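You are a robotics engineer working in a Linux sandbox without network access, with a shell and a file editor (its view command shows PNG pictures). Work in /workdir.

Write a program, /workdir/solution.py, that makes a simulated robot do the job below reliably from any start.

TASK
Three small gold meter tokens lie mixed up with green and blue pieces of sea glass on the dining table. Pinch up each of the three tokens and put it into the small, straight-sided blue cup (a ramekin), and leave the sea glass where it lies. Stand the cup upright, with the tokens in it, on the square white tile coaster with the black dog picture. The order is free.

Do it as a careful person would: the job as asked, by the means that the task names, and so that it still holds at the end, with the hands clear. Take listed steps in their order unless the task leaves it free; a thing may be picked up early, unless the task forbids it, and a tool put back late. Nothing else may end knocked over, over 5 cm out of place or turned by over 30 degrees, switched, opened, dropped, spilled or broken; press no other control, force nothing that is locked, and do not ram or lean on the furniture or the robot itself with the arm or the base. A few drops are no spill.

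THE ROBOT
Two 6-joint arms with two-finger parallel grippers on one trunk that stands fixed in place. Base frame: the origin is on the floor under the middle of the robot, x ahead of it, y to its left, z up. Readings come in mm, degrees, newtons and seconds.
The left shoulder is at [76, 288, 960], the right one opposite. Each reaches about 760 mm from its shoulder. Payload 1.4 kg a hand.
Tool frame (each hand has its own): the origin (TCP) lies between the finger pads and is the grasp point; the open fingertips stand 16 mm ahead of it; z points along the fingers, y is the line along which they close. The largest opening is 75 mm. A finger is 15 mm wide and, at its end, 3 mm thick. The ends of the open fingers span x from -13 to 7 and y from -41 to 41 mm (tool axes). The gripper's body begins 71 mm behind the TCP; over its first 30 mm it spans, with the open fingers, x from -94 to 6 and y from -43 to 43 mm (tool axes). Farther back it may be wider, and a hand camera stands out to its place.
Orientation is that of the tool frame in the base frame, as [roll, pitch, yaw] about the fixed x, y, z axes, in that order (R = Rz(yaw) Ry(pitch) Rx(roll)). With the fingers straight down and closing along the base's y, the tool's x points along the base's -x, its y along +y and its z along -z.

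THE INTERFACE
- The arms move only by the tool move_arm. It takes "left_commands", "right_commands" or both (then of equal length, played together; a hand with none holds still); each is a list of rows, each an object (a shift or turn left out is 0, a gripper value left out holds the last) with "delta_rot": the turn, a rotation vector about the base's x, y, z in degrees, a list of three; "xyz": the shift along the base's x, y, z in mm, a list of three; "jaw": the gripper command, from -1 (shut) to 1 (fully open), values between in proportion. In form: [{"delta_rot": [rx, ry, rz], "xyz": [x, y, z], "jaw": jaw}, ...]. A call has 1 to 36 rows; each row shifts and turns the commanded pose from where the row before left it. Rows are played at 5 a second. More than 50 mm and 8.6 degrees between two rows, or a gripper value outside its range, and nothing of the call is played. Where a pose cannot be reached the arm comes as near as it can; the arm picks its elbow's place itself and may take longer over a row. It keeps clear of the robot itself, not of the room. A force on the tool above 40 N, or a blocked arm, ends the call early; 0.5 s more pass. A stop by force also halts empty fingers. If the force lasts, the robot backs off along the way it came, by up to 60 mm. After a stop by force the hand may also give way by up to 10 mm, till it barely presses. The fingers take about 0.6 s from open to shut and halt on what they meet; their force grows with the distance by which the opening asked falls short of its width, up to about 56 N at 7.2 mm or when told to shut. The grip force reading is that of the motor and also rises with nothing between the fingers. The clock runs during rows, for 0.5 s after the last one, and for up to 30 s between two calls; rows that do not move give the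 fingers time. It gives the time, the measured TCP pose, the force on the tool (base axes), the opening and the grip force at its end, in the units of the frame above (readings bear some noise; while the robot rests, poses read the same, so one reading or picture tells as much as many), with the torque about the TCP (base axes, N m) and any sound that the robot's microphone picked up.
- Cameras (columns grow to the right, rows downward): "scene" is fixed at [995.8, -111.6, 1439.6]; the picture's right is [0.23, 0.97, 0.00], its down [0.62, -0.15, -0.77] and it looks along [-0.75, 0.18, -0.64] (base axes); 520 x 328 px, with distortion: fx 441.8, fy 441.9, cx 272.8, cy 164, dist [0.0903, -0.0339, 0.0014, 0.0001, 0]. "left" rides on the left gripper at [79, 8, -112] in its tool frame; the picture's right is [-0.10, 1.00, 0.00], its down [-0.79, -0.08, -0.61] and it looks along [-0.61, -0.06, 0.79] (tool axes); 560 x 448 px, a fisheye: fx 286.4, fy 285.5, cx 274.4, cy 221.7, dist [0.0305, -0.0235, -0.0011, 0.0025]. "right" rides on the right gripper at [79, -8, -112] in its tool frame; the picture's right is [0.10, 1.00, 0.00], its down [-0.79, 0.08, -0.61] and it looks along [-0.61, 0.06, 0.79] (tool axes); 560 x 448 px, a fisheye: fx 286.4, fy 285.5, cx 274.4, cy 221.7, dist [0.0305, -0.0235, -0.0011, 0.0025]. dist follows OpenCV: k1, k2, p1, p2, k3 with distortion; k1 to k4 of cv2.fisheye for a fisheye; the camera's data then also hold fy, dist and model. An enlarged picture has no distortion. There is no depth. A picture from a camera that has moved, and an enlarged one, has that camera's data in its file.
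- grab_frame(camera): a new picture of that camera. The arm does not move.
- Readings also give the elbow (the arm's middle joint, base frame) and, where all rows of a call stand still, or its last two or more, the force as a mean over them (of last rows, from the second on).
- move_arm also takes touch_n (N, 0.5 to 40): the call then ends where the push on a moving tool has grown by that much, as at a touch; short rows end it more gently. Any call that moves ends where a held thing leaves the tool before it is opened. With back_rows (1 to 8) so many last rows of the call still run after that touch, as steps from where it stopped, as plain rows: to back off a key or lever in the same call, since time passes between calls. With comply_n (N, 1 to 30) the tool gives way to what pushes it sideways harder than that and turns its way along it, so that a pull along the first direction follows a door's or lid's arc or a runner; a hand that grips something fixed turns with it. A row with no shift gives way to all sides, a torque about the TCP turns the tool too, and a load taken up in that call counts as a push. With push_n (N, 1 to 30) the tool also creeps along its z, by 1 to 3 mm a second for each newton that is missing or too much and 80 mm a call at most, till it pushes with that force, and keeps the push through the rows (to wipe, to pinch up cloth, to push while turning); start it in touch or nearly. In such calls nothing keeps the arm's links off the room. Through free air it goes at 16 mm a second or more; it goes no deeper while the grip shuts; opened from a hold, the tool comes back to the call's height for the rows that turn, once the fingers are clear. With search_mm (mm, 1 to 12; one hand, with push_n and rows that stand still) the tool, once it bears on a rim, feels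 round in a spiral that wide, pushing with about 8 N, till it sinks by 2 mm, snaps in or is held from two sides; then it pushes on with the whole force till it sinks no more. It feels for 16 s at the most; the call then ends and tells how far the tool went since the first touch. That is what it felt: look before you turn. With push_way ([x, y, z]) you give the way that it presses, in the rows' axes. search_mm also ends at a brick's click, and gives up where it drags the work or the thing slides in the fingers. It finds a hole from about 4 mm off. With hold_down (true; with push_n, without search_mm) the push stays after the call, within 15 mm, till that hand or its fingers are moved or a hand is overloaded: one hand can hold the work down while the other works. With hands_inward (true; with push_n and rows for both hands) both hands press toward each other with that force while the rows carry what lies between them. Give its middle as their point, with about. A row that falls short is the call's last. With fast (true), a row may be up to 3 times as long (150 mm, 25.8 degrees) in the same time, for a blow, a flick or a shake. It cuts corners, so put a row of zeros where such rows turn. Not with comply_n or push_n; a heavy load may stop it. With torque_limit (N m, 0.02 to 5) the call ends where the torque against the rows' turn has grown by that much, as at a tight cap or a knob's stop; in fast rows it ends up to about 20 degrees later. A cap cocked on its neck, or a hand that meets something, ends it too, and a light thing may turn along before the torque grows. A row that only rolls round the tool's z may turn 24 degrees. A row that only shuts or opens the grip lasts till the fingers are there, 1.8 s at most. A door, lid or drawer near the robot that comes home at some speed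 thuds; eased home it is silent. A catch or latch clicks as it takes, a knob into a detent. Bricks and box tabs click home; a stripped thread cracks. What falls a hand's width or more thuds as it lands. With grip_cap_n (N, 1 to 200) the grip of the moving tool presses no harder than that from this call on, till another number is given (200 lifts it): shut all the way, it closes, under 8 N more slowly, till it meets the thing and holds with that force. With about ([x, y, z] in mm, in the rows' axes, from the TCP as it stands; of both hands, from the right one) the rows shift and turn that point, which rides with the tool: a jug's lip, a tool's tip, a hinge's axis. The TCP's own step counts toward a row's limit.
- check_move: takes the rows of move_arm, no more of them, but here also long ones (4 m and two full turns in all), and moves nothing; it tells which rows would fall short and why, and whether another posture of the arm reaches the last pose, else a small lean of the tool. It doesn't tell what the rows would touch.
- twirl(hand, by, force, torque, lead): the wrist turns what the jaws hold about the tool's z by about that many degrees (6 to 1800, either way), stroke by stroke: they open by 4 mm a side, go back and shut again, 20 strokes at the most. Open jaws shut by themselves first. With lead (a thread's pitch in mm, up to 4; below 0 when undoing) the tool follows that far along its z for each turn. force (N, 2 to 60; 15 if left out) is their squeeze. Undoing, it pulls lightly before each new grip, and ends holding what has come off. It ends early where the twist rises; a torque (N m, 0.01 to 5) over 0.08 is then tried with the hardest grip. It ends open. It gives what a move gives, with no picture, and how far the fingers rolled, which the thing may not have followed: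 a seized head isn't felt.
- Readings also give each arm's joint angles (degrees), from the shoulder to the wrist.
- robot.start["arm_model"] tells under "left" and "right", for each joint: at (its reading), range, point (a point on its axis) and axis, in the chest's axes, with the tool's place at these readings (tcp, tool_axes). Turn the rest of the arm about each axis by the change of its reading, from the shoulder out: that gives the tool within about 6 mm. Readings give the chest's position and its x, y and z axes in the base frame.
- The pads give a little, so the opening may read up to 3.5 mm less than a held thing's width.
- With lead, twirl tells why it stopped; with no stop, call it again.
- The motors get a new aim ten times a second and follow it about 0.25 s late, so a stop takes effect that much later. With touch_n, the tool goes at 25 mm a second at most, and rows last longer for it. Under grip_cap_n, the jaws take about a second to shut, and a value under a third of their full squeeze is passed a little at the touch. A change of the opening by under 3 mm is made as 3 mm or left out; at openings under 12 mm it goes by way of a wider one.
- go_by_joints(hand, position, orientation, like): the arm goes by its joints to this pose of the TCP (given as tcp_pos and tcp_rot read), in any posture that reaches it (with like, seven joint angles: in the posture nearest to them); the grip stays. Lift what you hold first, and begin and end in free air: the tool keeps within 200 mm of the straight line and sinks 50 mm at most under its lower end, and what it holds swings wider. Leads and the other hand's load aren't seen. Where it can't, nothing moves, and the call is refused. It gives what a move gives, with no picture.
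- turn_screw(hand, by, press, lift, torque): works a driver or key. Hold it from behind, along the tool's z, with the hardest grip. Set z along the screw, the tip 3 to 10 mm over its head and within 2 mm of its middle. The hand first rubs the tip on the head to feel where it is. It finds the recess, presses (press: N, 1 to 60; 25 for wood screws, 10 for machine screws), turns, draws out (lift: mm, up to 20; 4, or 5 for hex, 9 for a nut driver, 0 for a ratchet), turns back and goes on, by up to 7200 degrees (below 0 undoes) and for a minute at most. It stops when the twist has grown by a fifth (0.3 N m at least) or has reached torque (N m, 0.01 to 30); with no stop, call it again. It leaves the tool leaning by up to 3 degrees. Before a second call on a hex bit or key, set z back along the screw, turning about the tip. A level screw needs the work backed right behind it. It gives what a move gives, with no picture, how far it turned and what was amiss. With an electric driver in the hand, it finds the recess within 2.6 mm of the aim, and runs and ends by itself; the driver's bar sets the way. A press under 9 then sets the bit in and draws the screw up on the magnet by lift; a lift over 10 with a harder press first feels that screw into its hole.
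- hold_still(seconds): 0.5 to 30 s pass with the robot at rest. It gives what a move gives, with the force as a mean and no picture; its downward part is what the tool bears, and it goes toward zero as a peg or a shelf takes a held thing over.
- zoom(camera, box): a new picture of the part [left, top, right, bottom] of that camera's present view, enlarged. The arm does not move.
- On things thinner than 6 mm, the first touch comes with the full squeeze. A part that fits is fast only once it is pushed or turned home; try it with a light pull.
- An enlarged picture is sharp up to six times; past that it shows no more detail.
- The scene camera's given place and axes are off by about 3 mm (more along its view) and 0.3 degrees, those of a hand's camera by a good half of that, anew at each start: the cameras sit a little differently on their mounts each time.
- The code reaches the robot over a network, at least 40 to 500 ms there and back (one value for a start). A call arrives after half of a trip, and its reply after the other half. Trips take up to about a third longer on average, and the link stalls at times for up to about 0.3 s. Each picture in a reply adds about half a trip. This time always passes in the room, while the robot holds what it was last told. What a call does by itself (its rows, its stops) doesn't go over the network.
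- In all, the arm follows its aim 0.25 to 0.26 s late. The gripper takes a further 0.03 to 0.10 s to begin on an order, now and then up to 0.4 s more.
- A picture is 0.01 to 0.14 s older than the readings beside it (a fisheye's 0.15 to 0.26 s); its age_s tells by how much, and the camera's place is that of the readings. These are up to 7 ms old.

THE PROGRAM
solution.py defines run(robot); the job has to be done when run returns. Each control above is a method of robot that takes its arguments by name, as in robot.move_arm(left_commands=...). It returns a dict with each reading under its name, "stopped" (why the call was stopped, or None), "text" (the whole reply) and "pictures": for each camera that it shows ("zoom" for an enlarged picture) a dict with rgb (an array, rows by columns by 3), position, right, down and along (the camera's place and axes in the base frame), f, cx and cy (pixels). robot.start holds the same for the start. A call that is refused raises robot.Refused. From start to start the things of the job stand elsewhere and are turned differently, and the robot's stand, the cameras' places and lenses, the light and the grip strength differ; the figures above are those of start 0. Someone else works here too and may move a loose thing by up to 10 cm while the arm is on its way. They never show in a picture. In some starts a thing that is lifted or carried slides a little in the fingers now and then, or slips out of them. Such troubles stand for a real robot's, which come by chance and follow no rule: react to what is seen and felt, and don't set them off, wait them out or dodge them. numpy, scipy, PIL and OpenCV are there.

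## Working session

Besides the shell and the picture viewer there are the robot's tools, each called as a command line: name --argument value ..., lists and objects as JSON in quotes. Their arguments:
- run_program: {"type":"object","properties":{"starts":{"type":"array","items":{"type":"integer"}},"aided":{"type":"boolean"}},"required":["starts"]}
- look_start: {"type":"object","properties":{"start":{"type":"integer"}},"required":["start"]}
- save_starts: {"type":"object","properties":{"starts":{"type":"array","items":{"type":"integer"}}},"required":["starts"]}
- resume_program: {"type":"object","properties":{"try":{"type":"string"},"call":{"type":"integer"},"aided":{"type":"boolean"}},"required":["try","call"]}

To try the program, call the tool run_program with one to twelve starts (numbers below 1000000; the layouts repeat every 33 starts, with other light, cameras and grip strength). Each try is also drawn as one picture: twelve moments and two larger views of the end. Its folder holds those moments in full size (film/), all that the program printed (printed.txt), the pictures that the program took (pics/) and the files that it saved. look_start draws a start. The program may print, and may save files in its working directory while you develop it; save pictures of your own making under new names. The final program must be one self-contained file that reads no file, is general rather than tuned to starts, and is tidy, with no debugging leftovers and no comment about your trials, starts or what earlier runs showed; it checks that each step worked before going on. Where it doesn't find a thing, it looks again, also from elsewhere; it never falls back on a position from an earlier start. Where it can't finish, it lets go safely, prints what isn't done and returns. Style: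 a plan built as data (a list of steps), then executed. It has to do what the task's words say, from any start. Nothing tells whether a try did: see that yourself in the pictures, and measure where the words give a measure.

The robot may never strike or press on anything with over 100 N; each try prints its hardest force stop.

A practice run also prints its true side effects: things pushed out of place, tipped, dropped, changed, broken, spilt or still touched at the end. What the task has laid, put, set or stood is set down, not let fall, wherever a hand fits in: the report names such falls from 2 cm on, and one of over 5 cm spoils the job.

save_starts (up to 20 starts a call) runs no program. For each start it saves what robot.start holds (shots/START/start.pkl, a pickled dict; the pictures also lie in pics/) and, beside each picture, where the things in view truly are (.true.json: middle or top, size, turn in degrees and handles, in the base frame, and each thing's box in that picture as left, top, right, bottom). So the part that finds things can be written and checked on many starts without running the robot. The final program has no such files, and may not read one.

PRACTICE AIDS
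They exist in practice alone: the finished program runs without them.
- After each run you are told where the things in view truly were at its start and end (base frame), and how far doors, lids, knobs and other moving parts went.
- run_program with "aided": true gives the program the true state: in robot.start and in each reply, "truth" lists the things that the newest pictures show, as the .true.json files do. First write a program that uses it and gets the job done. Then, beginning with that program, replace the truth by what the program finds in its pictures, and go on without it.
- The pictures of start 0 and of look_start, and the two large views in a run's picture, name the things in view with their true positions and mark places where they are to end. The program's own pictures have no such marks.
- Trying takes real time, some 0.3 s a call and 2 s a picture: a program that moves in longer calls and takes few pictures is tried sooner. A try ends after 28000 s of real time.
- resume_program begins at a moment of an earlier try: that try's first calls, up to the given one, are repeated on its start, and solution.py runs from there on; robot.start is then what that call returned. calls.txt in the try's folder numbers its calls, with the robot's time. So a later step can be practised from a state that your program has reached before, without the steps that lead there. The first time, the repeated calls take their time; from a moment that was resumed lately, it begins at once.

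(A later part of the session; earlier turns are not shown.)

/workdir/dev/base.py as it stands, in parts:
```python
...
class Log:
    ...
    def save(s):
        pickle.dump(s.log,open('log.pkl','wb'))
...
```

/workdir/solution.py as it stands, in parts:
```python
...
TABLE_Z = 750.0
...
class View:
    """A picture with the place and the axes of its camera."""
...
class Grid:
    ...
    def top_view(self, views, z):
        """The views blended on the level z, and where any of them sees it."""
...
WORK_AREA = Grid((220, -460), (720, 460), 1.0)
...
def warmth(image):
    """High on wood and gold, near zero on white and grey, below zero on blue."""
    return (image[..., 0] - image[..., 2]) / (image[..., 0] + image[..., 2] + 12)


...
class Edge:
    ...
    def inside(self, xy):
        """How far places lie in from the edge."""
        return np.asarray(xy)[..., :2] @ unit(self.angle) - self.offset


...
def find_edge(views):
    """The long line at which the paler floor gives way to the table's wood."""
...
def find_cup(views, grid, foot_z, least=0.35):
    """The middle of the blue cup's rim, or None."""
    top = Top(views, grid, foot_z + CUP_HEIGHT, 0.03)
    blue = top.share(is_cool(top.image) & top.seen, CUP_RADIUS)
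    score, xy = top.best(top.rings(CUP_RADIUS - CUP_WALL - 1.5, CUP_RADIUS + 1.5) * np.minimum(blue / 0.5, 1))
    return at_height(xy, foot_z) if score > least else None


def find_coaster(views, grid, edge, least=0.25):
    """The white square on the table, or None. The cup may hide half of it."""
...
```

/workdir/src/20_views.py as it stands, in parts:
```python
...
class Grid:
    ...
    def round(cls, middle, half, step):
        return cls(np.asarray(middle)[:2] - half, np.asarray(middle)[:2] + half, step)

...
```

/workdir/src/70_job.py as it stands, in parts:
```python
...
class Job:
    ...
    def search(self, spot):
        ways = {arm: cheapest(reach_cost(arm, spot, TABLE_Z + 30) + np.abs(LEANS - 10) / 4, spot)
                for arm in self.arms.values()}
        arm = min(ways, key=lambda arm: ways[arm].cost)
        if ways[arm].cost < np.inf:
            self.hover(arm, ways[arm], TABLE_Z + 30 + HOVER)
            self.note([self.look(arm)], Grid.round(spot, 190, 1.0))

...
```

run_program --starts '[215,217,218,219,220,221,222,227,228,231,232,234]' --aided false

```text
start 215: the program ran to its end; ended at 218 s after 180 calls; force stops 0; side effects: none; picture: runs/023_start215/film.png
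truly, at the start (base frame, mm): meter token middle [515.0, 32.0, 751.0], turned -54.0 degrees; ramekin middle [516.0, -46.0, 771.0], turned -12.0 degrees; meter token middle [416.0, -75.0, 751.0], turned -12.0 degrees; meter token middle [476.0, 34.0, 751.0], turned 12.0 degrees; tile coaster middle [480.0, -224.0, 754.0], turned 129.0 degrees; sea glass middle [449.0, 110.0, 754.0], turned 180.0 degrees; sea glass middle [591.0, 60.0, 754.0], turned 180.0 degrees; sea glass middle [621.0, -80.0, 754.0], turned 180.0 degrees
truly, at the end (base frame, mm): meter token middle [483.0, -229.0, 771.0], turned -59.0 degrees; ramekin middle [481.0, -227.0, 779.0], turned 0.0 degrees; meter token middle [478.0, -231.0, 768.0], turned 26.0 degrees; tile coaster middle [480.0, -224.0, 754.0], turned 129.0 degrees; sea glass middle [449.0, 110.0, 754.0], turned 180.0 degrees
truly, parts that move: back charger bay slides from 0 (shut) to 0 (open) mm: -0 at the start, -0 to -0 on the way, -0 at the end; front charger bay slides from 0 (shut) to 0 (open) mm: -0 at the start, -0 to -0 on the way, -0 at the end; lighter switch slides from 0 (shut) to 10 (open) mm: 0 at the start, 0 to 0 on the way, 0 at the end
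The tokens are in the cup, which stands on the coaster.

start 217: the program ran to its end; ended at 207 s after 177 calls; force stops 0; side effects: none; picture: runs/023_start217/film.png
truly, at the start (base frame, mm): meter token middle [419.0, 72.0, 751.0], turned 169.0 degrees; ramekin middle [501.0, -18.0, 771.0], turned -78.0 degrees; meter token middle [530.0, 153.0, 751.0], turned 128.0 degrees; meter token middle [595.0, 165.0, 751.0], turned -85.0 degrees; tile coaster middle [457.0, -174.0, 754.0], turned 53.0 degrees; sea glass middle [449.0, 160.0, 754.0], turned 180.0 degrees; sea glass middle [591.0, 110.0, 754.0], turned 180.0 degrees; sea glass middle [621.0, -30.0, 754.0], turned 180.0 degrees
truly, at the end (base frame, mm): meter token middle [472.0, -180.0, 765.0], turned -177.0 degrees; ramekin middle [465.0, -176.0, 779.0], turned -74.0 degrees; meter token middle [465.0, -177.0, 768.0], turned 113.0 degrees; meter token middle [464.0, -175.0, 771.0], turned -104.0 degrees; tile coaster middle [457.0, -174.0, 754.0], turned 53.0 degrees; sea glass middle [449.0, 160.0, 754.0], turned 180.0 degrees
truly, parts that move: front charger bay slides from 0 (shut) to 0 (open) mm: -0 at the start, -0 to -0 on the way, -0 at the end; back charger bay slides from 0 (shut) to 0 (open) mm: -0 at the start, -0 to -0 on the way, -0 at the end; remote control battery flap turns from 0 (shut) to 125 (open) degrees: -0 at the start, -0 to -0 on the way, -0 at the end; lighter switch slides from 0 (shut) to 10 (open) mm: 0 at the start, 0 to 0 on the way, 0 at the end; remote control channel up button slides from 0 (shut) to 2 (open) mm: -0 at the start, -0 to -0 on the way, -0 at the end
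The tokens are in the cup, which stands on the coaster.

start 218: the program ran to its end; ended at 255 s after 183 calls; force stops 0; side effects: none; picture: runs/023_start218/film.png
truly, at the start (base frame, mm): meter token middle [449.0, 44.0, 751.0], turned 174.0 degrees; ramekin middle [465.0, -67.0, 771.0], turned 81.0 degrees; meter token middle [561.0, -55.0, 751.0], turned 120.0 degrees; meter token middle [509.0, 83.0, 751.0], turned 42.0 degrees; tile coaster middle [474.0, -322.0, 754.0], turned -32.0 degrees; sea glass middle [449.0, 110.0, 754.0], turned -180.0 degrees; sea glass middle [621.0, -80.0, 754.0], turned -180.0 degrees; sea glass middle [591.0, 61.0, 754.0], turned -180.0 degrees
truly, at the end (base frame, mm): meter token middle [474.0, -322.0, 765.0], turned 149.0 degrees; ramekin middle [474.0, -323.0, 779.0], turned 47.0 degrees; meter token middle [473.0, -320.0, 771.0], turned 72.0 degrees; meter token middle [475.0, -324.0, 768.0], turned 4.0 degrees; tile coaster middle [474.0, -322.0, 754.0], turned -32.0 degrees; sea glass middle [449.0, 110.0, 754.0], turned -180.0 degrees
truly, parts that move: back charger bay slides from 0 (shut) to 0 (open) mm: -0 at the start, -0 to -0 on the way, -0 at the end; front charger bay slides from 0 (shut) to 0 (open) mm: -0 at the start, -0 to -0 on the way, -0 at the end; lighter switch slides from 0 (shut) to 10 (open) mm: 0 at the start, 0 to 0 on the way, 0 at the end; remote control battery flap turns from 0 (shut) to 125 (open) degrees: -0 at the start, -0 to -0 on the way, -0 at the end
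The tokens are in the cup, which stands on the coaster.

start 219: the program ran to its end; ended at 308 s after 204 calls; force stops 0; side effects: none; picture: runs/023_start219/film.png
truly, at the start (base frame, mm): meter token middle [411.0, -56.0, 751.0], turned 114.0 degrees; ramekin middle [517.0, -8.0, 771.0], turned 171.0 degrees; meter token middle [413.0, 52.0, 751.0], turned 124.0 degrees; meter token middle [549.0, 83.0, 751.0], turned -102.0 degrees; tile coaster middle [486.0, -163.0, 754.0], turned 164.0 degrees; sea glass middle [449.0, 160.0, 754.0], turned 180.0 degrees; sea glass middle [591.0, 110.0, 754.0], turned 180.0 degrees; sea glass middle [621.0, -30.0, 754.0], turned 180.0 degrees
truly, at the end (base frame, mm): ramekin middle [486.0, -165.0, 779.0], turned 173.0 degrees; meter token middle [489.0, -165.0, 765.0], turned 110.0 degrees; meter token middle [487.0, -165.0, 771.0], turned -108.0 degrees; tile coaster middle [486.0, -163.0, 754.0], turned 164.0 degrees; sea glass middle [449.0, 160.0, 754.0], turned 180.0 degrees
truly, parts that move: back charger bay slides from 0 (shut) to 0 (open) mm: -0 at the start, -0 to -0 on the way, -0 at the end; front charger bay slides from 0 (shut) to 0 (open) mm: -0 at the start, -0 to -0 on the way, -0 at the end; lighter switch slides from 0 (shut) to 10 (open) mm: 0 at the start, 0 to 0 on the way, 0 at the end
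The tokens are in the cup, which stands on the coaster.

start 220: the program ran to its end; ended at 344 s after 259 calls; force stops 0; side effects: none; picture: runs/023_start220/film.png
truly, at the start (base frame, mm): meter token middle [414.0, 25.0, 751.0], turned 60.0 degrees; ramekin middle [530.0, -40.0, 771.0], turned -180.0 degrees; meter token middle [453.0, -32.0, 751.0], turned 117.0 degrees; meter token middle [542.0, 39.0, 751.0], turned -4.0 degrees; tile coaster middle [476.0, -172.0, 754.0], turned 130.0 degrees; sea glass middle [449.0, 110.0, 754.0], turned -180.0 degrees; sea glass middle [591.0, 61.0, 754.0], turned -180.0 degrees; sea glass middle [621.0, -80.0, 754.0], turned -180.0 degrees
truly, at the end (base frame, mm): ramekin middle [479.0, -175.0, 779.0], turned -176.0 degrees; meter token middle [474.0, -178.0, 768.0], turned 150.0 degrees; meter token middle [480.0, -175.0, 771.0], turned 6.0 degrees; tile coaster middle [476.0, -172.0, 754.0], turned 130.0 degrees; sea glass middle [449.0, 110.0, 754.0], turned -180.0 degrees
truly, parts that move: back charger bay slides from 0 (shut) to 0 (open) mm: -0 at the start, -0 to -0 on the way, -0 at the end; front charger bay slides from 0 (shut) to 0 (open) mm: -0 at the start, -0 to -0 on the way, -0 at the end; remote control battery flap turns from 0 (shut) to 125 (open) degrees: -0 at the start, -0 to -0 on the way, -0 at the end; lighter switch slides from 0 (shut) to 10 (open) mm: 0 at the start, 0 to 0 on the way, 0 at the end
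Looking and planning anew: the right arm was stopped in row 3 (right hand): the held thing left the tool; the commanded pose is now the measured one.
The tokens are in the cup, which stands on the coaster.

start 221: the program ran to its end; ended at 401 s after 290 calls; force stops 0; side effects: none; picture: runs/023_start221/film.png
truly, at the start (base frame, mm): meter token middle [566.0, -34.0, 751.0], turned -69.0 degrees; ramekin middle [423.0, -17.0, 771.0], turned -139.0 degrees; meter token middle [409.0, 78.0, 751.0], turned -61.0 degrees; meter token middle [371.0, 42.0, 751.0], turned -157.0 degrees; tile coaster middle [501.0, -148.0, 754.0], turned -29.0 degrees; sea glass middle [310.0, 42.0, 754.0], turned -135.0 degrees; sea glass middle [445.0, 107.0, 754.0], turned -135.0 degrees; sea glass middle [566.0, 29.0, 754.0], turned -135.0 degrees; back charger bay middle [504.0, 327.0, 786.0], slid to -0.0 (shut 0.0, open 0.0); front charger bay middle [475.0, 357.0, 786.0], slid to -0.0 (shut 0.0, open 0.0); battery charger middle [486.0, 334.0, 765.0], turned -135.0 degrees; arc lighter middle [448.0, 448.0, 757.0], turned -45.0 degrees; lighter switch middle [433.0, 433.0, 767.0], slid to 0.0 (shut 0.0, open 10.0); remote control battery flap middle [249.0, 461.0, 768.0], turned to -0.0 degrees (shut 0.0, open 125.0); candle snuffer middle [387.0, 472.0, 766.0], turned -45.0 degrees
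truly, at the end (base frame, mm): meter token middle [496.0, -150.0, 771.0], turned -81.0 degrees; ramekin middle [499.0, -152.0, 779.0], turned -156.0 degrees; meter token middle [499.0, -146.0, 765.0], turned -65.0 degrees; meter token middle [499.0, -151.0, 768.0], turned -172.0 degrees; tile coaster middle [501.0, -148.0, 754.0], turned -29.0 degrees; remote control battery flap middle [249.0, 461.0, 768.0], turned to -0.0 degrees (shut 0.0, open 125.0); remote control channel up button middle [317.0, 504.0, 772.0], slid to -0.0 (shut 0.0, open 2.0); remote control middle [299.0, 511.0, 760.0], turned -45.0 degrees; candle snuffer middle [387.0, 472.0, 766.0], turned -45.0 degrees; remote control power button middle [343.0, 555.0, 772.0], slid to -0.0 (shut 0.0, open 2.0); battery tester middle [177.0, 573.0, 766.0], turned -45.0 degrees; lighter switch middle [433.0, 433.0, 767.0], slid to 0.0 (shut 0.0, open 10.0); arc lighter middle [448.0, 448.0, 757.0], turned -45.0 degrees; front charger bay middle [475.0, 357.0, 786.0], slid to -0.0 (shut 0.0, open 0.0); battery charger middle [486.0, 334.0, 765.0], turned -135.0 degrees; back charger bay middle [504.0, 327.0, 786.0], slid to -0.0 (shut 0.0, open 0.0)
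truly, parts that move: back charger bay slides from 0 (shut) to 0 (open) mm: -0 at the start, -0 to -0 on the way, -0 at the end; front charger bay slides from 0 (shut) to 0 (open) mm: -0 at the start, -0 to -0 on the way, -0 at the end; lighter switch slides from 0 (shut) to 10 (open) mm: 0 at the start, 0 to 0 on the way, 0 at the end; remote control battery flap turns from 0 (shut) to 125 (open) degrees: -0 at the start, -0 to -0 on the way, -0 at the end; remote control channel up button slides from 0 (shut) to 2 (open) mm: -0 at the start, -0 to -0 on the way, -0 at the end; remote control channel down button slides from 0 (shut) to 2 (open) mm: -0 at the start, -0 to -0 on the way, -0 at the end; remote control power button slides from 0 (shut) to 2 (open) mm: -0 at the start, -0 to -0 on the way, -0 at the end; battery tester test button slides from 0 (shut) to 2 (open) mm: -0 at the start, -0 to -0 on the way, -0 at the end
Looking and planning anew: the left hand has no way to its work.
Looking and planning anew: the left hand has no way to its work.
Looking and planning anew: the left hand has no way to its work.
Looking and planning anew: the left hand has no way to its work.
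Looking and planning anew: the left hand has no way to its work.
Looking and planning anew: the left hand has no way to its work.
Looking and planning anew: the left hand has no way to its work.
Looking and planning anew: the left hand has no way to its work.
Looking and planning anew: the left hand has no way to its work.
Looking and planning anew: the left hand has no way to its work.
Looking and planning anew: the left hand has no way to its work.
Not done, or not seen to be done: the cup does not stand on the middle of the coaster.

start 222: the program ran to its end; ended at 233 s after 166 calls; force stops 0; side effects: none; picture: runs/023_start222/film.png
truly, at the start (base frame, mm): meter token middle [388.0, -91.0, 751.0], turned 30.0 degrees; ramekin middle [479.0, -18.0, 771.0], turned -171.0 degrees; meter token middle [422.0, 68.0, 751.0], turned 84.0 degrees; meter token middle [596.0, 95.0, 751.0], turned -72.0 degrees; tile coaster middle [447.0, -280.0, 754.0], turned -66.0 degrees; sea glass middle [399.0, 110.0, 754.0], turned 180.0 degrees; sea glass middle [571.0, -80.0, 754.0], turned 180.0 degrees; sea glass middle [541.0, 60.0, 754.0], turned 180.0 degrees; candle lid middle [750.0, -200.0, 852.0], turned 180.0 degrees; jar candle middle [750.0, -200.0, 800.0], turned 180.0 degrees
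truly, at the end (base frame, mm): ramekin middle [447.0, -283.0, 779.0], turned 163.0 degrees; meter token middle [444.0, -282.0, 768.0], turned 55.0 degrees; meter token middle [447.0, -282.0, 771.0], turned -98.0 degrees; tile coaster middle [447.0, -280.0, 754.0], turned -66.0 degrees; sea glass middle [399.0, 110.0, 754.0], turned 180.0 degrees
truly, parts that move: back charger bay slides from 0 (shut) to 0 (open) mm: -0 at the start, -0 to -0 on the way, -0 at the end; remote control battery flap turns from 0 (shut) to 125 (open) degrees: -0 at the start, -0 to -0 on the way, -0 at the end; front charger bay slides from 0 (shut) to 0 (open) mm: -0 at the start, -0 to -0 on the way, -0 at the end; lighter switch slides from 0 (shut) to 10 (open) mm: 0 at the start, 0 to 0 on the way, 0 at the end
The tokens are in the cup, which stands on the coaster.

start 227: the program ran to its end; ended at 217 s after 127 calls; force stops 0; side effects: none; picture: runs/023_start227/film.png
truly, at the start (base frame, mm): meter token middle [416.0, 15.0, 751.0], turned -121.0 degrees; ramekin middle [519.0, -19.0, 771.0], turned -18.0 degrees; meter token middle [434.0, 80.0, 751.0], turned -20.0 degrees; meter token middle [463.0, 236.0, 751.0], turned -70.0 degrees; tile coaster middle [497.0, -181.0, 754.0], turned 19.0 degrees; sea glass middle [449.0, 160.0, 754.0], turned 180.0 degrees; sea glass middle [621.0, -30.0, 754.0], turned 180.0 degrees; sea glass middle [591.0, 110.0, 754.0], turned 180.0 degrees
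truly, at the end (base frame, mm): meter token middle [416.0, 15.0, 751.0], turned -121.0 degrees; ramekin middle [519.0, -19.0, 771.0], turned -18.0 degrees; meter token middle [434.0, 80.0, 751.0], turned -20.0 degrees; meter token middle [463.0, 236.0, 751.0], turned -70.0 degrees; tile coaster middle [497.0, -181.0, 754.0], turned 19.0 degrees; sea glass middle [449.0, 160.0, 754.0], turned 180.0 degrees
truly, parts that move: back charger bay slides from 0 (shut) to 0 (open) mm: -0 at the start, -0 to -0 on the way, -0 at the end; front charger bay slides from 0 (shut) to 0 (open) mm: -0 at the start, -0 to -0 on the way, -0 at the end; remote control battery flap turns from 0 (shut) to 125 (open) degrees: -0 at the start, -0 to -0 on the way, -0 at the end; battery tester test button slides from 0 (shut) to 2 (open) mm: -0 at the start, -0 to -0 on the way, -0 at the end; remote control channel up button slides from 0 (shut) to 2 (open) mm: -0 at the start, -0 to -0 on the way, -0 at the end; lighter switch slides from 0 (shut) to 10 (open) mm: 0 at the start, 0 to 0 on the way, 0 at the end; remote control channel down button slides from 0 (shut) to 2 (open) mm: -0 at the start, -0 to -0 on the way, -0 at the end
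Looking and planning anew: the cup or the coaster is not to be seen.
Looking and planning anew: the cup or the coaster is not to be seen.
Looking and planning anew: the cup or the coaster is not to be seen.
Looking and planning anew: the cup or the coaster is not to be seen.
Looking and planning anew: the cup or the coaster is not to be seen.
Looking and planning anew: the cup or the coaster is not to be seen.
Looking and planning anew: the cup or the coaster is not to be seen.
Looking and planning anew: the cup or the coaster is not to be seen.
Looking and planning anew: the cup or the coaster is not to be seen.
Looking and planning anew: the cup or the coaster is not to be seen.
Looking and planning anew: the cup or the coaster is not to be seen.
Looking and planning anew: the cup or the coaster is not to be seen.
Not done, or not seen to be done: the cup or the coaster was not found.

start 228: the program ran to its end; ended at 293 s after 186 calls; force stops 0; side effects: none; picture: runs/023_start228/film.png
truly, at the start (base frame, mm): meter token middle [499.0, -2.0, 751.0], turned 27.0 degrees; ramekin middle [563.0, 25.0, 771.0], turned -175.0 degrees; meter token middle [473.0, 85.0, 751.0], turned 62.0 degrees; meter token middle [559.0, 218.0, 751.0], turned 58.0 degrees; tile coaster middle [525.0, -193.0, 754.0], turned 96.0 degrees; sea glass middle [499.0, 160.0, 754.0], turned 180.0 degrees
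truly, at the end (base frame, mm): meter token middle [520.0, -192.0, 769.0], turned -138.0 degrees; ramekin middle [535.0, -193.0, 779.0], turned -179.0 degrees; meter token middle [541.0, -198.0, 768.0], turned 44.0 degrees; tile coaster middle [525.0, -193.0, 754.0], turned 96.0 degrees; sea glass middle [499.0, 160.0, 754.0], turned 180.0 degrees
truly, parts that move: back charger bay slides from 0 (shut) to 0 (open) mm: -0 at the start, -0 to -0 on the way, -0 at the end; front charger bay slides from 0 (shut) to 0 (open) mm: -0 at the start, -0 to -0 on the way, -0 at the end; lighter switch slides from 0 (shut) to 10 (open) mm: 0 at the start, 0 to 0 on the way, 0 at the end; remote control battery flap turns from 0 (shut) to 125 (open) degrees: -0 at the start, -0 to -0 on the way, -0 at the end; remote control channel up button slides from 0 (shut) to 2 (open) mm: -0 at the start, -0 to -0 on the way, -0 at the end; remote control channel down button slides from 0 (shut) to 2 (open) mm: -0 at the start, -0 to -0 on the way, -0 at the end
Looking and planning anew: the right arm was stopped in row 3 (right hand): the held thing left the tool; the commanded pose is now the measured one.
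Not done, or not seen to be done: 1 token(s) are lost from sight, and may have slipped into the cup.

start 231: the program ran to its end; ended at 197 s after 162 calls; force stops 0; side effects: none; picture: runs/023_start231/film.png
truly, at the start (base frame, mm): meter token middle [362.0, 0.0, 751.0], turned -75.0 degrees; ramekin middle [447.0, -27.0, 771.0], turned 63.0 degrees; meter token middle [402.0, 43.0, 751.0], turned 176.0 degrees; meter token middle [562.0, 199.0, 751.0], turned -146.0 degrees; tile coaster middle [399.0, -183.0, 754.0], turned -111.0 degrees; sea glass middle [399.0, 160.0, 754.0], turned 180.0 degrees; sea glass middle [541.0, 110.0, 754.0], turned 180.0 degrees; sea glass middle [571.0, -30.0, 754.0], turned 180.0 degrees
truly, at the end (base frame, mm): meter token middle [393.0, -185.0, 768.0], turned -48.0 degrees; ramekin middle [398.0, -183.0, 779.0], turned 50.0 degrees; meter token middle [394.0, -184.0, 765.0], turned 169.0 degrees; meter token middle [398.0, -181.0, 771.0], turned 167.0 degrees; tile coaster middle [399.0, -183.0, 754.0], turned -111.0 degrees; sea glass middle [399.0, 160.0, 754.0], turned 180.0 degrees
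truly, parts that move: back charger bay slides from 0 (shut) to 0 (open) mm: -0 at the start, -0 to -0 on the way, -0 at the end; front charger bay slides from 0 (shut) to 0 (open) mm: -0 at the start, -0 to -0 on the way, -0 at the end; lighter switch slides from 0 (shut) to 10 (open) mm: 0 at the start, 0 to 0 on the way, 0 at the end; remote control battery flap turns from 0 (shut) to 125 (open) degrees: -0 at the start, -0 to -0 on the way, -0 at the end; remote control channel up button slides from 0 (shut) to 2 (open) mm: -0 at the start, -0 to -0 on the way, -0 at the end
The tokens are in the cup, which stands on the coaster.

start 232: the program ran to its end; ended at 230 s after 188 calls; force stops 0; side effects: none; picture: runs/023_start232/film.png
truly, at the start (base frame, mm): meter token middle [480.0, -145.0, 751.0], turned 174.0 degrees; ramekin middle [422.0, -60.0, 771.0], turned -28.0 degrees; meter token middle [397.0, 118.0, 751.0], turned -160.0 degrees; meter token middle [540.0, 215.0, 751.0], turned -118.0 degrees; tile coaster middle [411.0, -244.0, 754.0], turned -26.0 degrees; sea glass middle [399.0, 160.0, 754.0], turned 180.0 degrees; sea glass middle [541.0, 110.0, 754.0], turned 180.0 degrees; sea glass middle [571.0, -30.0, 754.0], turned 180.0 degrees
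truly, at the end (base frame, mm): meter token middle [403.0, -245.0, 765.0], turned 160.0 degrees; ramekin middle [412.0, -243.0, 779.0], turned -48.0 degrees; meter token middle [411.0, -243.0, 768.0], turned -171.0 degrees; meter token middle [412.0, -241.0, 771.0], turned -174.0 degrees; tile coaster middle [411.0, -244.0, 754.0], turned -26.0 degrees; sea glass middle [399.0, 160.0, 754.0], turned 180.0 degrees
truly, parts that move: back charger bay slides from 0 (shut) to 0 (open) mm: -0 at the start, -0 to -0 on the way, -0 at the end; front charger bay slides from 0 (shut) to 0 (open) mm: -0 at the start, -0 to -0 on the way, -0 at the end; lighter switch slides from 0 (shut) to 10 (open) mm: 0 at the start, 0 to 0 on the way, 0 at the end; remote control battery flap turns from 0 (shut) to 125 (open) degrees: -0 at the start, -0 to -0 on the way, -0 at the end; remote control channel up button slides from 0 (shut) to 2 (open) mm: -0 at the start, -0 to -0 on the way, -0 at the end
The tokens are in the cup, which stands on the coaster.

start 234: the program ran to its end; ended at 255 s after 192 calls; force stops 0; side effects: none; picture: runs/023_start234/film.png
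truly, at the start (base frame, mm): meter token middle [371.0, 6.0, 751.0], turned -121.0 degrees; ramekin middle [478.0, -12.0, 771.0], turned -16.0 degrees; meter token middle [474.0, 160.0, 751.0], turned 119.0 degrees; meter token middle [521.0, 71.0, 751.0], turned 149.0 degrees; tile coaster middle [417.0, -173.0, 754.0], turned 61.0 degrees; sea glass middle [399.0, 160.0, 754.0], turned 180.0 degrees; sea glass middle [541.0, 110.0, 754.0], turned 180.0 degrees; sea glass middle [571.0, -30.0, 754.0], turned 180.0 degrees
truly, at the end (base frame, mm): meter token middle [409.0, -180.0, 765.0], turned -118.0 degrees; ramekin middle [415.0, -176.0, 779.0], turned -14.0 degrees; meter token middle [414.0, -176.0, 768.0], turned 112.0 degrees; meter token middle [412.0, -176.0, 771.0], turned 149.0 degrees; tile coaster middle [417.0, -173.0, 754.0], turned 61.0 degrees; sea glass middle [399.0, 160.0, 754.0], turned 180.0 degrees
truly, parts that move: back charger bay slides from 0 (shut) to 0 (open) mm: -0 at the start, -0 to -0 on the way, -0 at the end; front charger bay slides from 0 (shut) to 0 (open) mm: -0 at the start, -0 to -0 on the way, -0 at the end; remote control battery flap turns from 0 (shut) to 125 (open) degrees: -0 at the start, -0 to -0 on the way, -0 at the end; remote control channel up button slides from 0 (shut) to 2 (open) mm: -0 at the start, -0 to -0 on the way, -0 at the end; lighter switch slides from 0 (shut) to 10 (open) mm: 0 at the start, 0 to 0 on the way, 0 at the end
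The tokens are in the cup, which stands on the coaster.
```

View /workdir/runs/023_start227/film.png

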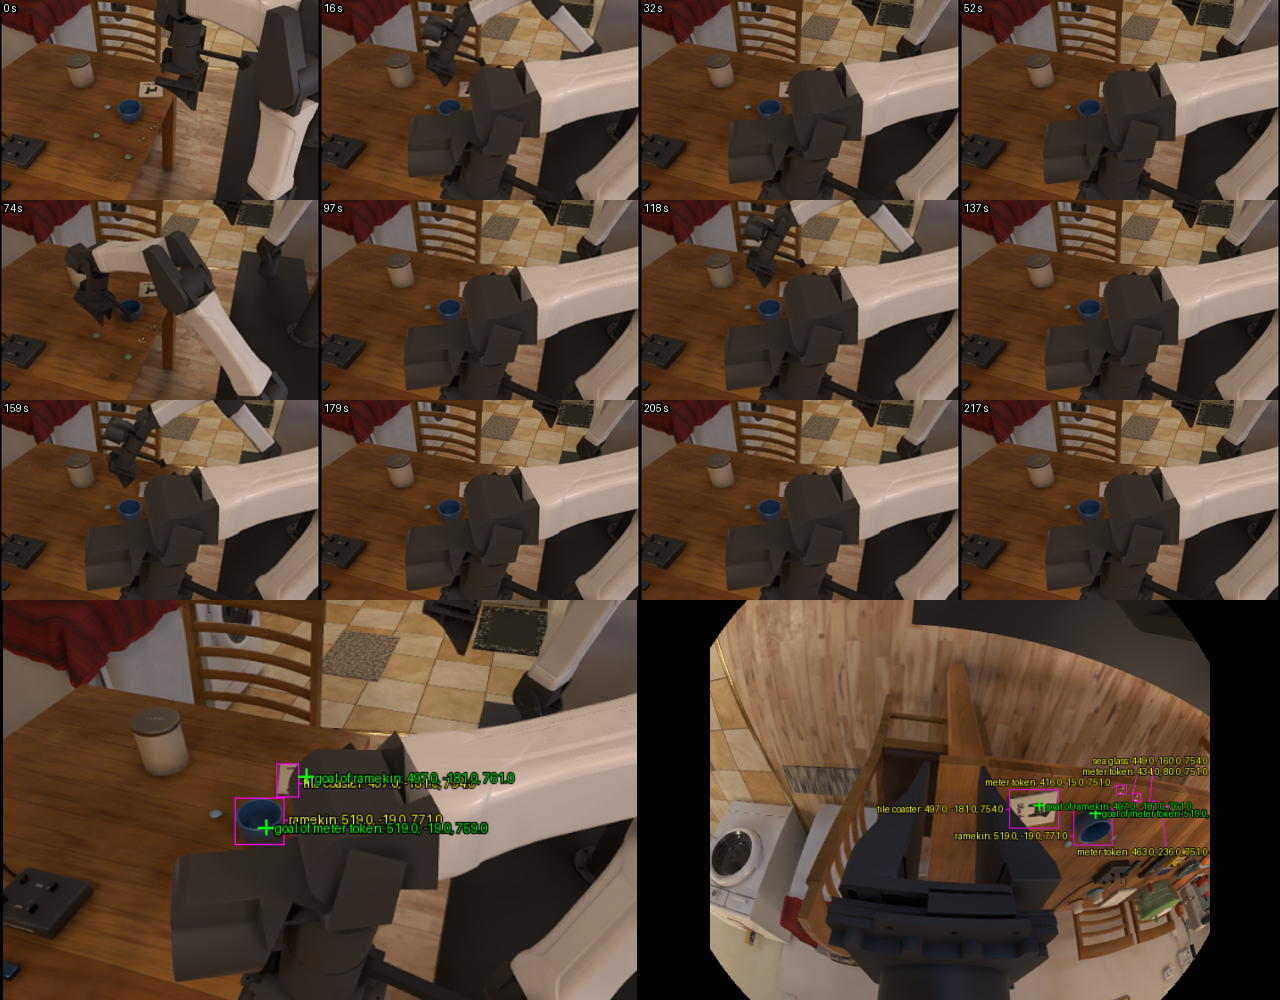

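```bash
cd /workdir && ls dev; ls runs/023_start227 runs/023_start227/pics | head -60; head -30 runs/023_start227/calls.txt | cut -c1-200; cat dev/tail.py | head -80
```

```text
base.py
build.sh
cups.py
ed.py
exp1.py
exp10.py
exp2.py
exp3.py
exp4.py
exp5.py
exp6.py
exp7.py
exp8.py
exp9.py
final_020.py
geo.py
good_012.py
good_014.py
kin.py
load.py
moved.py
pin.py
reg.py
sum.py
t1.py
t10.py
t11.py
t12.py
t13.py
t14.py
t15.py
t16.py
t17.py
t18.py
t19.py
t2.py
t20.py
t21.py
t22.py
t23.py
t24.py
t25.py
t26.py
t27.py
t28.py
t3.py
t4.py
t5.py
t6.py
t7.py
t8.py
t9.py
tail.py
runs/023_start227:
calls.txt
film
film.png
pics
printed.txt
solution.py

runs/023_start227/pics:
000_left.json
000_left.png
000_right.json
000_right.png
000_scene.json
000_scene.png
003_scene.json
003_scene.png
004_zoom.json
004_zoom.png
005_zoom.json
005_zoom.png
006_zoom.json
006_zoom.png
007_zoom.json
007_zoom.png
010_zoom.json
010_zoom.png
012_zoom.json
012_zoom.png
015_right.json
015_right.png
019_zoom.json
019_zoom.png
021_zoom.json
021_zoom.png
024_left.json
024_left.png
026_scene.json
026_scene.png
027_zoom.json
027_zoom.png
028_zoom.json
028_zoom.png
029_zoom.json
029_zoom.png
030_zoom.json
030_zoom.png
033_right.json
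033_right.png
037_left.json
037_left.png
039_scene.json
039_scene.png
040_zoom.json
040_zoom.png
041_zoom.json
041_zoom.png
042_zoom.json
042_zoom.png
043_zoom.json
1 2.5 s move_arm
2 4.8 s move_arm
3 5.0 s grab_frame
4 5.4 s zoom
5 5.7 s zoom
6 6.1 s zoom
7 6.5 s zoom
8 10.6 s move_arm
9 10.8 s zoom
10 12.5 s move_arm
11 12.7 s zoom
12 16.3 s move_arm
13 16.5 s grab_frame
14 21.2 s move_arm
15 22.3 s move_arm
16 22.6 s zoom
17 24.2 s move_arm
18 24.4 s zoom
19 27.6 s move_arm
20 27.8 s grab_frame
21 31.9 s move_arm
22 32.2 s grab_frame
23 32.5 s zoom
24 32.9 s zoom
25 33.2 s zoom
26 33.6 s zoom
27 40.0 s move_arm
28 40.2 s grab_frame
29 44.9 s move_arm
30 47.8 s move_arm


# ---- development wrapper
import pickle as _pk, traceback as _tb, sys as _sys
class _Log:
    def __init__(s,robot):
        s.r=robot; s.log=[('start',{},robot.start)]; s.start=robot.start; s.Refused=robot.Refused
    def __getattr__(s,n):
        f=getattr(s.r,n)
        def g(**k):
            out=f(**k); s.log.append((n,k,out)); return out
        return g
_N=[]; _R=[None]; _VIEWS=[]
def _f(x):
    if isinstance(x,np.ndarray): return str(np.round(x,1).tolist()) if x.size<7 else 'y%.0f l%.1f r%.1f'%(np.degrees(np.arctan2(-x[0,1],x[1,1])),np.degrees(np.arctan2(-x[2,0],-x[2,2])),np.degrees(np.arcsin(x[2,1])))
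    if isinstance(x,(list,tuple)): return '('+' '.join(_f(y) for y in x)+')'
    if isinstance(x,Coaster): return 'co'+_f(x.middle)+'@%d'%x.angle
    if isinstance(x,Arm): return x.side
    if isinstance(x,(float,np.floating)): return '%.2f'%x
    return str(x) if isinstance(x,(str,int,bool,np.bool_,type(None))) else '.'
def _n(*a): _N.append('%d '%(len(_R[0].log)-1)+' '.join(_f(x) for x in a))
def _wrap(owner,name,pre=None,post=None):
    f=getattr(owner,name) if owner else globals()[name]
    def g(*a,**k):
        if pre: pre(*a,**k)
        out=f(*a,**k)
        if post: post(out,*a,**k)
        return out
    setattr(owner,name,g) if owner else globals().__setitem__(name,g)
for _x in ('pinch_token','lay_token_in_cup','grip_cup','stand_cup','survey','let_go','search'):
    _wrap(Job,_x,pre=lambda s,*a,_x=_x:_n('==',_x,*a))
for _x in ('settle','touch_down','travel','carry','rise','slide'):
    if hasattr(Arm,_x): _wrap(Arm,_x,pre=lambda s,*a,_x=_x,**k:_n(' >',_x,*a[:2]))
def _read(o,s,r):
    _n('    tip',s.tip,s.axes,'lag',s.read_place-getattr(s,'aim',[s.read_place])[0],'F',np.round(r[s.side+'_wrist_force']),'w',s.opening,r[s.side+'_finger_force'],r['stopped'] or '',*[k for k in r if 'reach' in k or 'sound' in k or 'heard' in k])
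_wrap(Arm,'read',post=_read)
_wrap(Grain,'align',post=lambda o,*a:_n('  align',o[0],o[1]))
_wrap(Job,'look',post=lambda o,s,arm:_VIEWS.append((len(_R[0].log)-1,o.place,o.axes,arm.tip,arm.axes)))
for _x in ('find_cup','find_coaster','find_tokens','holds_gold','find_token_rim','find_fingertips'):
    _wrap(None,_x,post=lambda o,*a,_x=_x,**k:_n('  ',_x,o))
_wrap(Trouble,'__init__',pre=lambda s,*a:_n('!!!!',*a))
_run=run
def run(robot):
    _R[0]=_Log(robot)
    try: _run(_R[0])
    except Exception: _N.append(_tb.format_exc()); print(_tb.format_exc()[-600:])
    finally:
        open('notes.txt','w').write('\n'.join(_N)+'\n'); _pk.dump(_R[0].log,open('log.pkl','wb')); _pk.dump(_VIEWS,open('views.pkl','wb'))
```

```bash
cd /workdir && cat dev/load.py; cat runs/023_start227/pics/004_zoom.json; cat > dev/t29.py <<'E'
import sys,json,glob,numpy as np,cv2
sys.path.insert(0,'/workdir')
from solution import *
from PIL import Image
def pic(p):
    d=json.load(open(p+'.json')); d['rgb']=np.array(Image.open(p+'.png').convert('RGB')); return d
if __name__=='__main__':
    run=sys.argv[1]; ns=sys.argv[2:]
    views=[View(pic(f'runs/{run}/pics/{int(n):03d}_zoom')) for n in ns]
    e=find_edge(views); print(e)
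    print(find_cup(views,WORK_AREA,TABLE_Z,0.25), find_coaster(views,WORK_AREA,e,0.3), find_coaster(views,WORK_AREA,e,0.0))
    im,seen=WORK_AREA.top_view(views,TABLE_Z)
    im=im.copy(); im[np.abs(e.inside(WORK_AREA.xy))<0.7]=(255,0,255)
    w=np.clip(warmth(WORK_AREA.top_view(views,TABLE_Z)[0])*400,0,255)
    Image.fromarray(np.vstack([np.clip(im*1.4,0,255),np.dstack([w]*3)]).astype(np.uint8)).save('/tmp/v.png')
E
python dev/t29.py 023_start227 4 5 6 7
```

```text
import glob,pickle,numpy as np,cv2,json
from PIL import Image
np.set_printoptions(precision=1,suppress=True,linewidth=200)
for _f in sorted(glob.glob('/workdir/src/*.py')): exec(compile(open(_f).read(),_f,'exec'))
def truth(log,name):
    T={}
    for n,k,o in log:
        for t in o.get('truth',[]):
            if t['name']==name: T[tuple(t['centre'])]=t
    return list(T.values())
def scene_views(log): return [View(o['pictures']['zoom']) for n,k,o in log if n=='zoom' and k['camera']=='scene']
def montage(ims,cols,path='/tmp/v.png'):
    ims=[np.clip(i,0,255).astype(np.uint8) for i in ims]
    ims=[np.repeat(i[...,None],3,2) if i.ndim==2 else i for i in ims]
    h=max(i.shape[0] for i in ims); w=max(i.shape[1] for i in ims)
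    ims=[np.pad(i,((0,h-i.shape[0]),(0,w-i.shape[1]),(0,0))) for i in ims]
    while len(ims)%cols: ims.append(ims[0]*0)
    Image.fromarray(np.vstack([np.hstack(ims[k:k+cols]) for k in range(0,len(ims),cols)])).save(path)
def label(im,s,sc=.45):
    im=np.ascontiguousarray(np.clip(im,0,255).astype(np.uint8)); cv2.putText(im,s,(2,12),0,sc,(255,255,0),1); return im
def hand_views(run):
    log=pickle.load(open(run+'/log.pkl','rb')); out={}
    for i,place,axes,tip,ax in pickle.load(open(run+'/views.pkl','rb')):
        v=View(log[i][2]['pictures'][log[i][1]['camera']]); v.place,v.axes,v.tip,v.tool=place,axes,tip,ax; out[i]=v
    return log,out
def scene_at(log,i):
    V=[]
    while log[i][0]=='zoom': V.append(View(log[i][2]['pictures']['zoom'])); i-=1
    return V
{"position": [188.2, 578.8, 1428.6], "right": [-0.953, -0.3029, 0.0], "down": [-0.2025, 0.6371, -0.7437], "along": [0.2252, -0.7088, -0.6685], "f": 1318.2, "cx": 265.6, "cy": 303.5, "age_s": 0.021}Edge(angle=np.float64(30.5), offset=np.float64(596.5))
[527. -18. 750.] None Coaster(middle=array([591., 214.]), angle=3)
```

View /tmp/v.png

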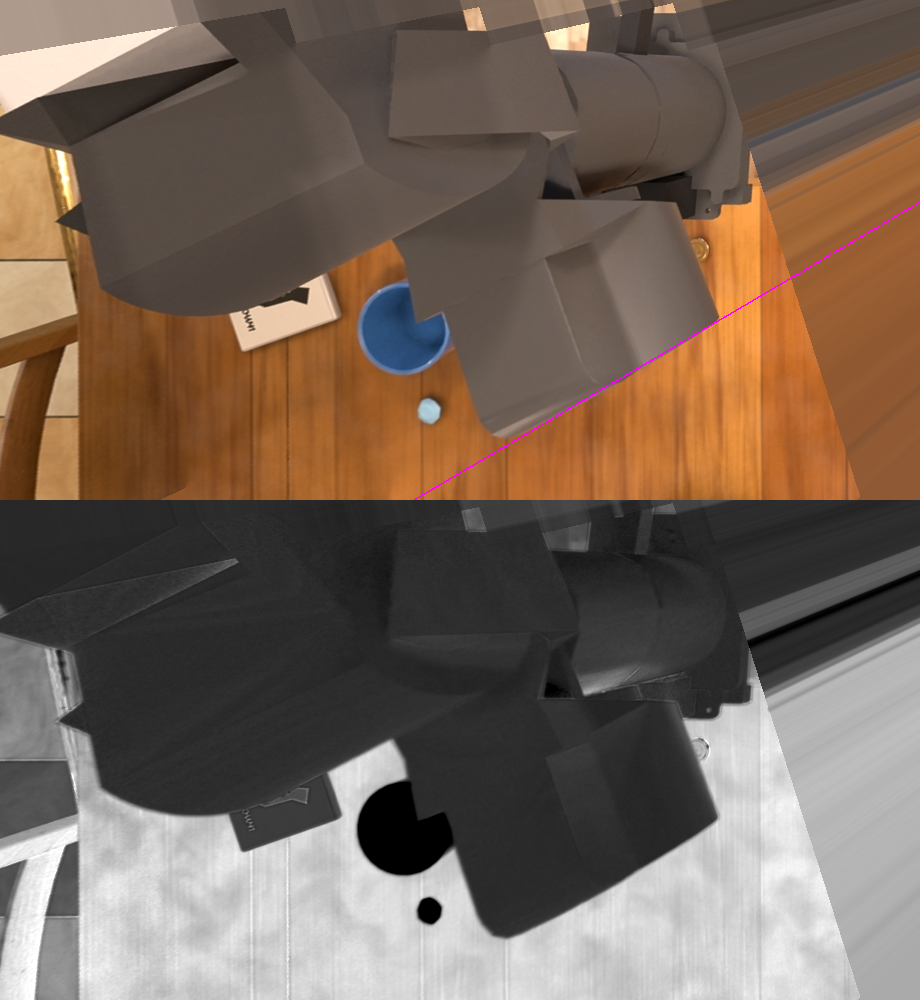

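```bash
cd /workdir && cat > dev/cams.py <<'E'
import json,glob,re,numpy as np
C={}
for f in glob.glob('runs/*/pics/000_scene.json')+glob.glob('shots/*/pics/*scene.json')+glob.glob('shots/*/*scene.json'):
    if 'true' in f: continue
    s=int(re.search(r'start(\d+)|shots/(\d+)',f).group(1) or re.search(r'shots/(\d+)',f).group(1))
    C[s]=json.load(open(f))
if __name__=='__main__':
  for s in sorted(C,key=lambda s:np.arctan2(C[s]['position'][1],C[s]['position'][0]-480)):
    p=np.array(C[s]['position']); a=np.array(C[s]['along']); hit=p+a*(750-p[2])/a[2]
    print(s,s%33,p.round().astype(int),'az %.0f el %.0f'%(np.degrees(np.arctan2(p[1]-hit[1],p[0]-hit[0])),np.degrees(np.arcsin(-a[2]))),hit.round()[:2],C[s]['f'])
E
python dev/cams.py
```

```text
212 14 [ 451 -704 1358] az -82 el 37 [343. 100.] 394.5
24 24 [ 594 -710 1464] az -71 el 43 [344.  16.] 428.0
229 31 [ 687 -670 1335] az -54 el 34 [190.  26.] 426.4
6 6 [ 680 -647 1431] az -63 el 42 [334.  23.] 424.5
107 8 [ 632 -475 1442] az -55 el 46 [253.  65.] 441.8
16 16 [ 674 -403 1506] az -52 el 53 [316.  53.] 441.8
213 15 [ 685 -330 1496] az -49 el 51 [292. 123.] 401.9
232 1 [ 841 -449 1622] az -42 el 48 [271.  73.] 441.8
120 21 [ 857 -457 1832] az -47 el 55 [354.  90.] 441.8
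208 10 [ 728 -277 1507] az -28 el 53 [225.  -8.] 437.1
10 10 [ 766 -254 1487] az -25 el 51 [223.  -3.] 440.0
206 8 [1104 -545 1503] az -35 el 34 [173.  99.] 441.8
205 7 [ 831 -283 1519] az -31 el 50 [270.  49.] 440.0
234 3 [ 829 -279 1471] az -30 el 47 [246.  53.] 441.8
231 0 [ 771 -232 1613] az -32 el 56 [275.  84.] 441.8
121 22 [ 843 -277 1453] az -29 el 47 [276.  33.] 441.7
201 3 [ 937 -333 1306] az -29 el 33 [182.  88.] 441.8
12 12 [ 857 -274 1412] az -27 el 45 [269.  20.] 441.8
103 4 [ 903 -275 1445] az -27 el 41 [184.  90.] 441.8
100 1 [1050 -368 1452] az -21 el 36 [134. -19.] 441.8
119 20 [1040 -352 1433] az -20 el 38 [216. -44.] 441.8
210 12 [ 914 -254 1332] az -23 el 37 [191.  52.] 428.9
225 27 [ 777 -169 1544] az -11 el 54 [215. -59.] 441.8
223 25 [ 865 -210 1422] az -13 el 42 [140. -43.] 441.8
31 31 [ 756 -150 1539] az -0 el 54 [ 193. -147.] 441.8
220 22 [ 786 -155 1533] az -15 el 56 [274. -16.] 431.7
1 1 [1282 -368 1738] az -16 el 40 [150. -46.] 441.8
29 29 [ 837 -163 1537] az -22 el 54 [312.  51.] 435.5
199 1 [ 830 -148 1615] az -20 el 55 [250.  59.] 441.8
217 19 [ 864 -146 1578] az -20 el 53 [283.  60.] 441.8
22 22 [1058 -206 1770] az -12 el 51 [257. -36.] 441.8
200 2 [ 827 -113 1492] az 4 el 50 [ 199. -159.] 403.6
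18 18 [ 810 -106 1527] az -5 el 50 [167. -55.] 433.9
4 4 [ 965 -149 1407] az -13 el 39 [167.  41.] 441.8
14 14 [ 984 -144 1426] az -14 el 45 [321.  24.] 441.8
26 26 [1031 -148 1377] az -15 el 35 [167.  88.] 441.8
27 27 [ 982 -118 1501] az -2 el 43 [184. -87.] 441.8
7 7 [1073 -137 1392] az -1 el 36 [ 182. -127.] 441.8
108 9 [1296 -187 1518] az -8 el 32 [ 68. -14.] 441.8
0 0 [ 996 -112 1440] az -14 el 40 [192.  82.] 441.8
30 30 [1072 -119 1369] az -13 el 37 [260.  70.] 441.8
28 28 [1031  -94 1396] az -3 el 38 [203. -57.] 441.8
19 19 [ 927  -74 1536] az -10 el 50 [278.  44.] 441.8
224 26 [ 977  -80 1329] az -1 el 34 [125. -72.] 441.8
118 19 [1003  -78 1457] az -9 el 43 [251.  43.] 441.8
25 25 [ 907  -57 1381] az 2 el 39 [136. -86.] 441.8
110 11 [1104  -64 1338] az -6 el 34 [240.  24.] 441.8
219 21 [1294  -68 1528] az -2 el 35 [190. -28.] 441.8
123 24 [1074  -46 1370] az 3 el 37 [239. -88.] 417.8
11 11 [1382  -42 1559] az -2 el 35 [236.   1.] 441.8
218 20 [ 912   -5 1668] az 12 el 55 [ 292. -137.] 441.8
198 0 [1384   -5 1492] az -1 el 31 [146.  15.] 441.8
21 21 [ 969    4 1401] az 5 el 42 [245. -59.] 428.3
203 5 [1246   27 1595] az 4 el 37 [141. -56.] 441.8
20 20 [1356   34 1498] az 9 el 32 [ 178. -154.] 441.8
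2 2 [ 914   22 1362] az 14 el 39 [ 182. -165.] 398.1
3 3 [1303   46 1489] az 4 el 33 [149. -32.] 441.8
221 23 [ 954   34 1401] az 10 el 41 [214. -97.] 395.3
222 24 [ 936   64 1514] az 16 el 50 [ 328. -105.] 393.8
15 15 [ 994   83 1375] az 0 el 40 [238.  78.] 441.8
9 9 [ 978   91 1345] az 12 el 35 [147. -85.] 428.3
44 11 [1099  123 1323] az 11 el 33 [236. -46.] 441.8
207 9 [ 761   66 1593] az 16 el 58 [246. -85.] 426.7
129 30 [ 953  120 1507] az 13 el 50 [328. -24.] 441.8
32 32 [ 737   69 1511] az 17 el 57 [272. -77.] 441.8
204 6 [ 930  131 1511] az 18 el 50 [321. -65.] 397.6
211 13 [ 962  145 1322] az 23 el 35 [ 196. -179.] 441.8
34 1 [ 968  165 1465] az 16 el 44 [251. -39.] 387.9
228 30 [1011  219 1410] az 21 el 42 [320. -44.] 425.0
5 5 [ 915  182 1402] az 19 el 41 [201. -67.] 441.8
122 23 [ 894  180 1427] az 24 el 43 [ 238. -117.] 408.3
215 17 [ 916  205 1325] az 27 el 37 [ 244. -140.] 422.8
202 4 [ 993  242 1829] az 25 el 54 [292. -84.] 441.8
216 18 [ 773  156 1506] az 25 el 51 [ 229. -100.] 421.2
23 23 [ 913  272 1351] az 32 el 36 [ 226. -161.] 425.8
209 11 [ 825  220 1571] az 33 el 57 [378. -75.] 399.4
102 3 [ 790  207 1508] az 26 el 52 [260. -47.] 408.0
112 13 [ 887  275 1603] az 35 el 48 [ 262. -157.] 441.8
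105 6 [ 955  322 1370] az 31 el 39 [307. -73.] 382.4
8 8 [ 872  272 1362] az 28 el 40 [220. -74.] 409.8
104 5 [ 815  382 1378] az 36 el 39 [183. -77.] 441.8
214 16 [ 840  596 1430] az 39 el 37 [155.  35.] 441.8
116 17 [ 751  491 1582] az 55 el 47 [ 303. -152.] 441.8
128 29 [ 713  438 1483] az 49 el 50 [303. -27.] 390.1
17 17 [ 640  742 1574] az 71 el 39 [ 307. -214.] 441.8
113 14 [ 524  511 1488] az 73 el 50 [341. -77.] 389.7
114 15 [ 421  568 1491] az 84 el 52 [355. -12.] 397.4
230 32 [ 427  446 1424] az 77 el 47 [ 285. -170.] 441.8
109 10 [ 401  515 1314] az 81 el 35 [ 270. -271.] 441.3
106 7 [ 302  852 1621] az 93 el 39 [ 351. -224.] 441.8
226 28 [ 341  549 1436] az 93 el 41 [ 382. -235.] 432.5
13 13 [ 337  560 1638] az 91 el 48 [ 348. -248.] 441.8
227 29 [ 188  579 1429] az 108 el 42 [ 417. -141.] 409.3
```

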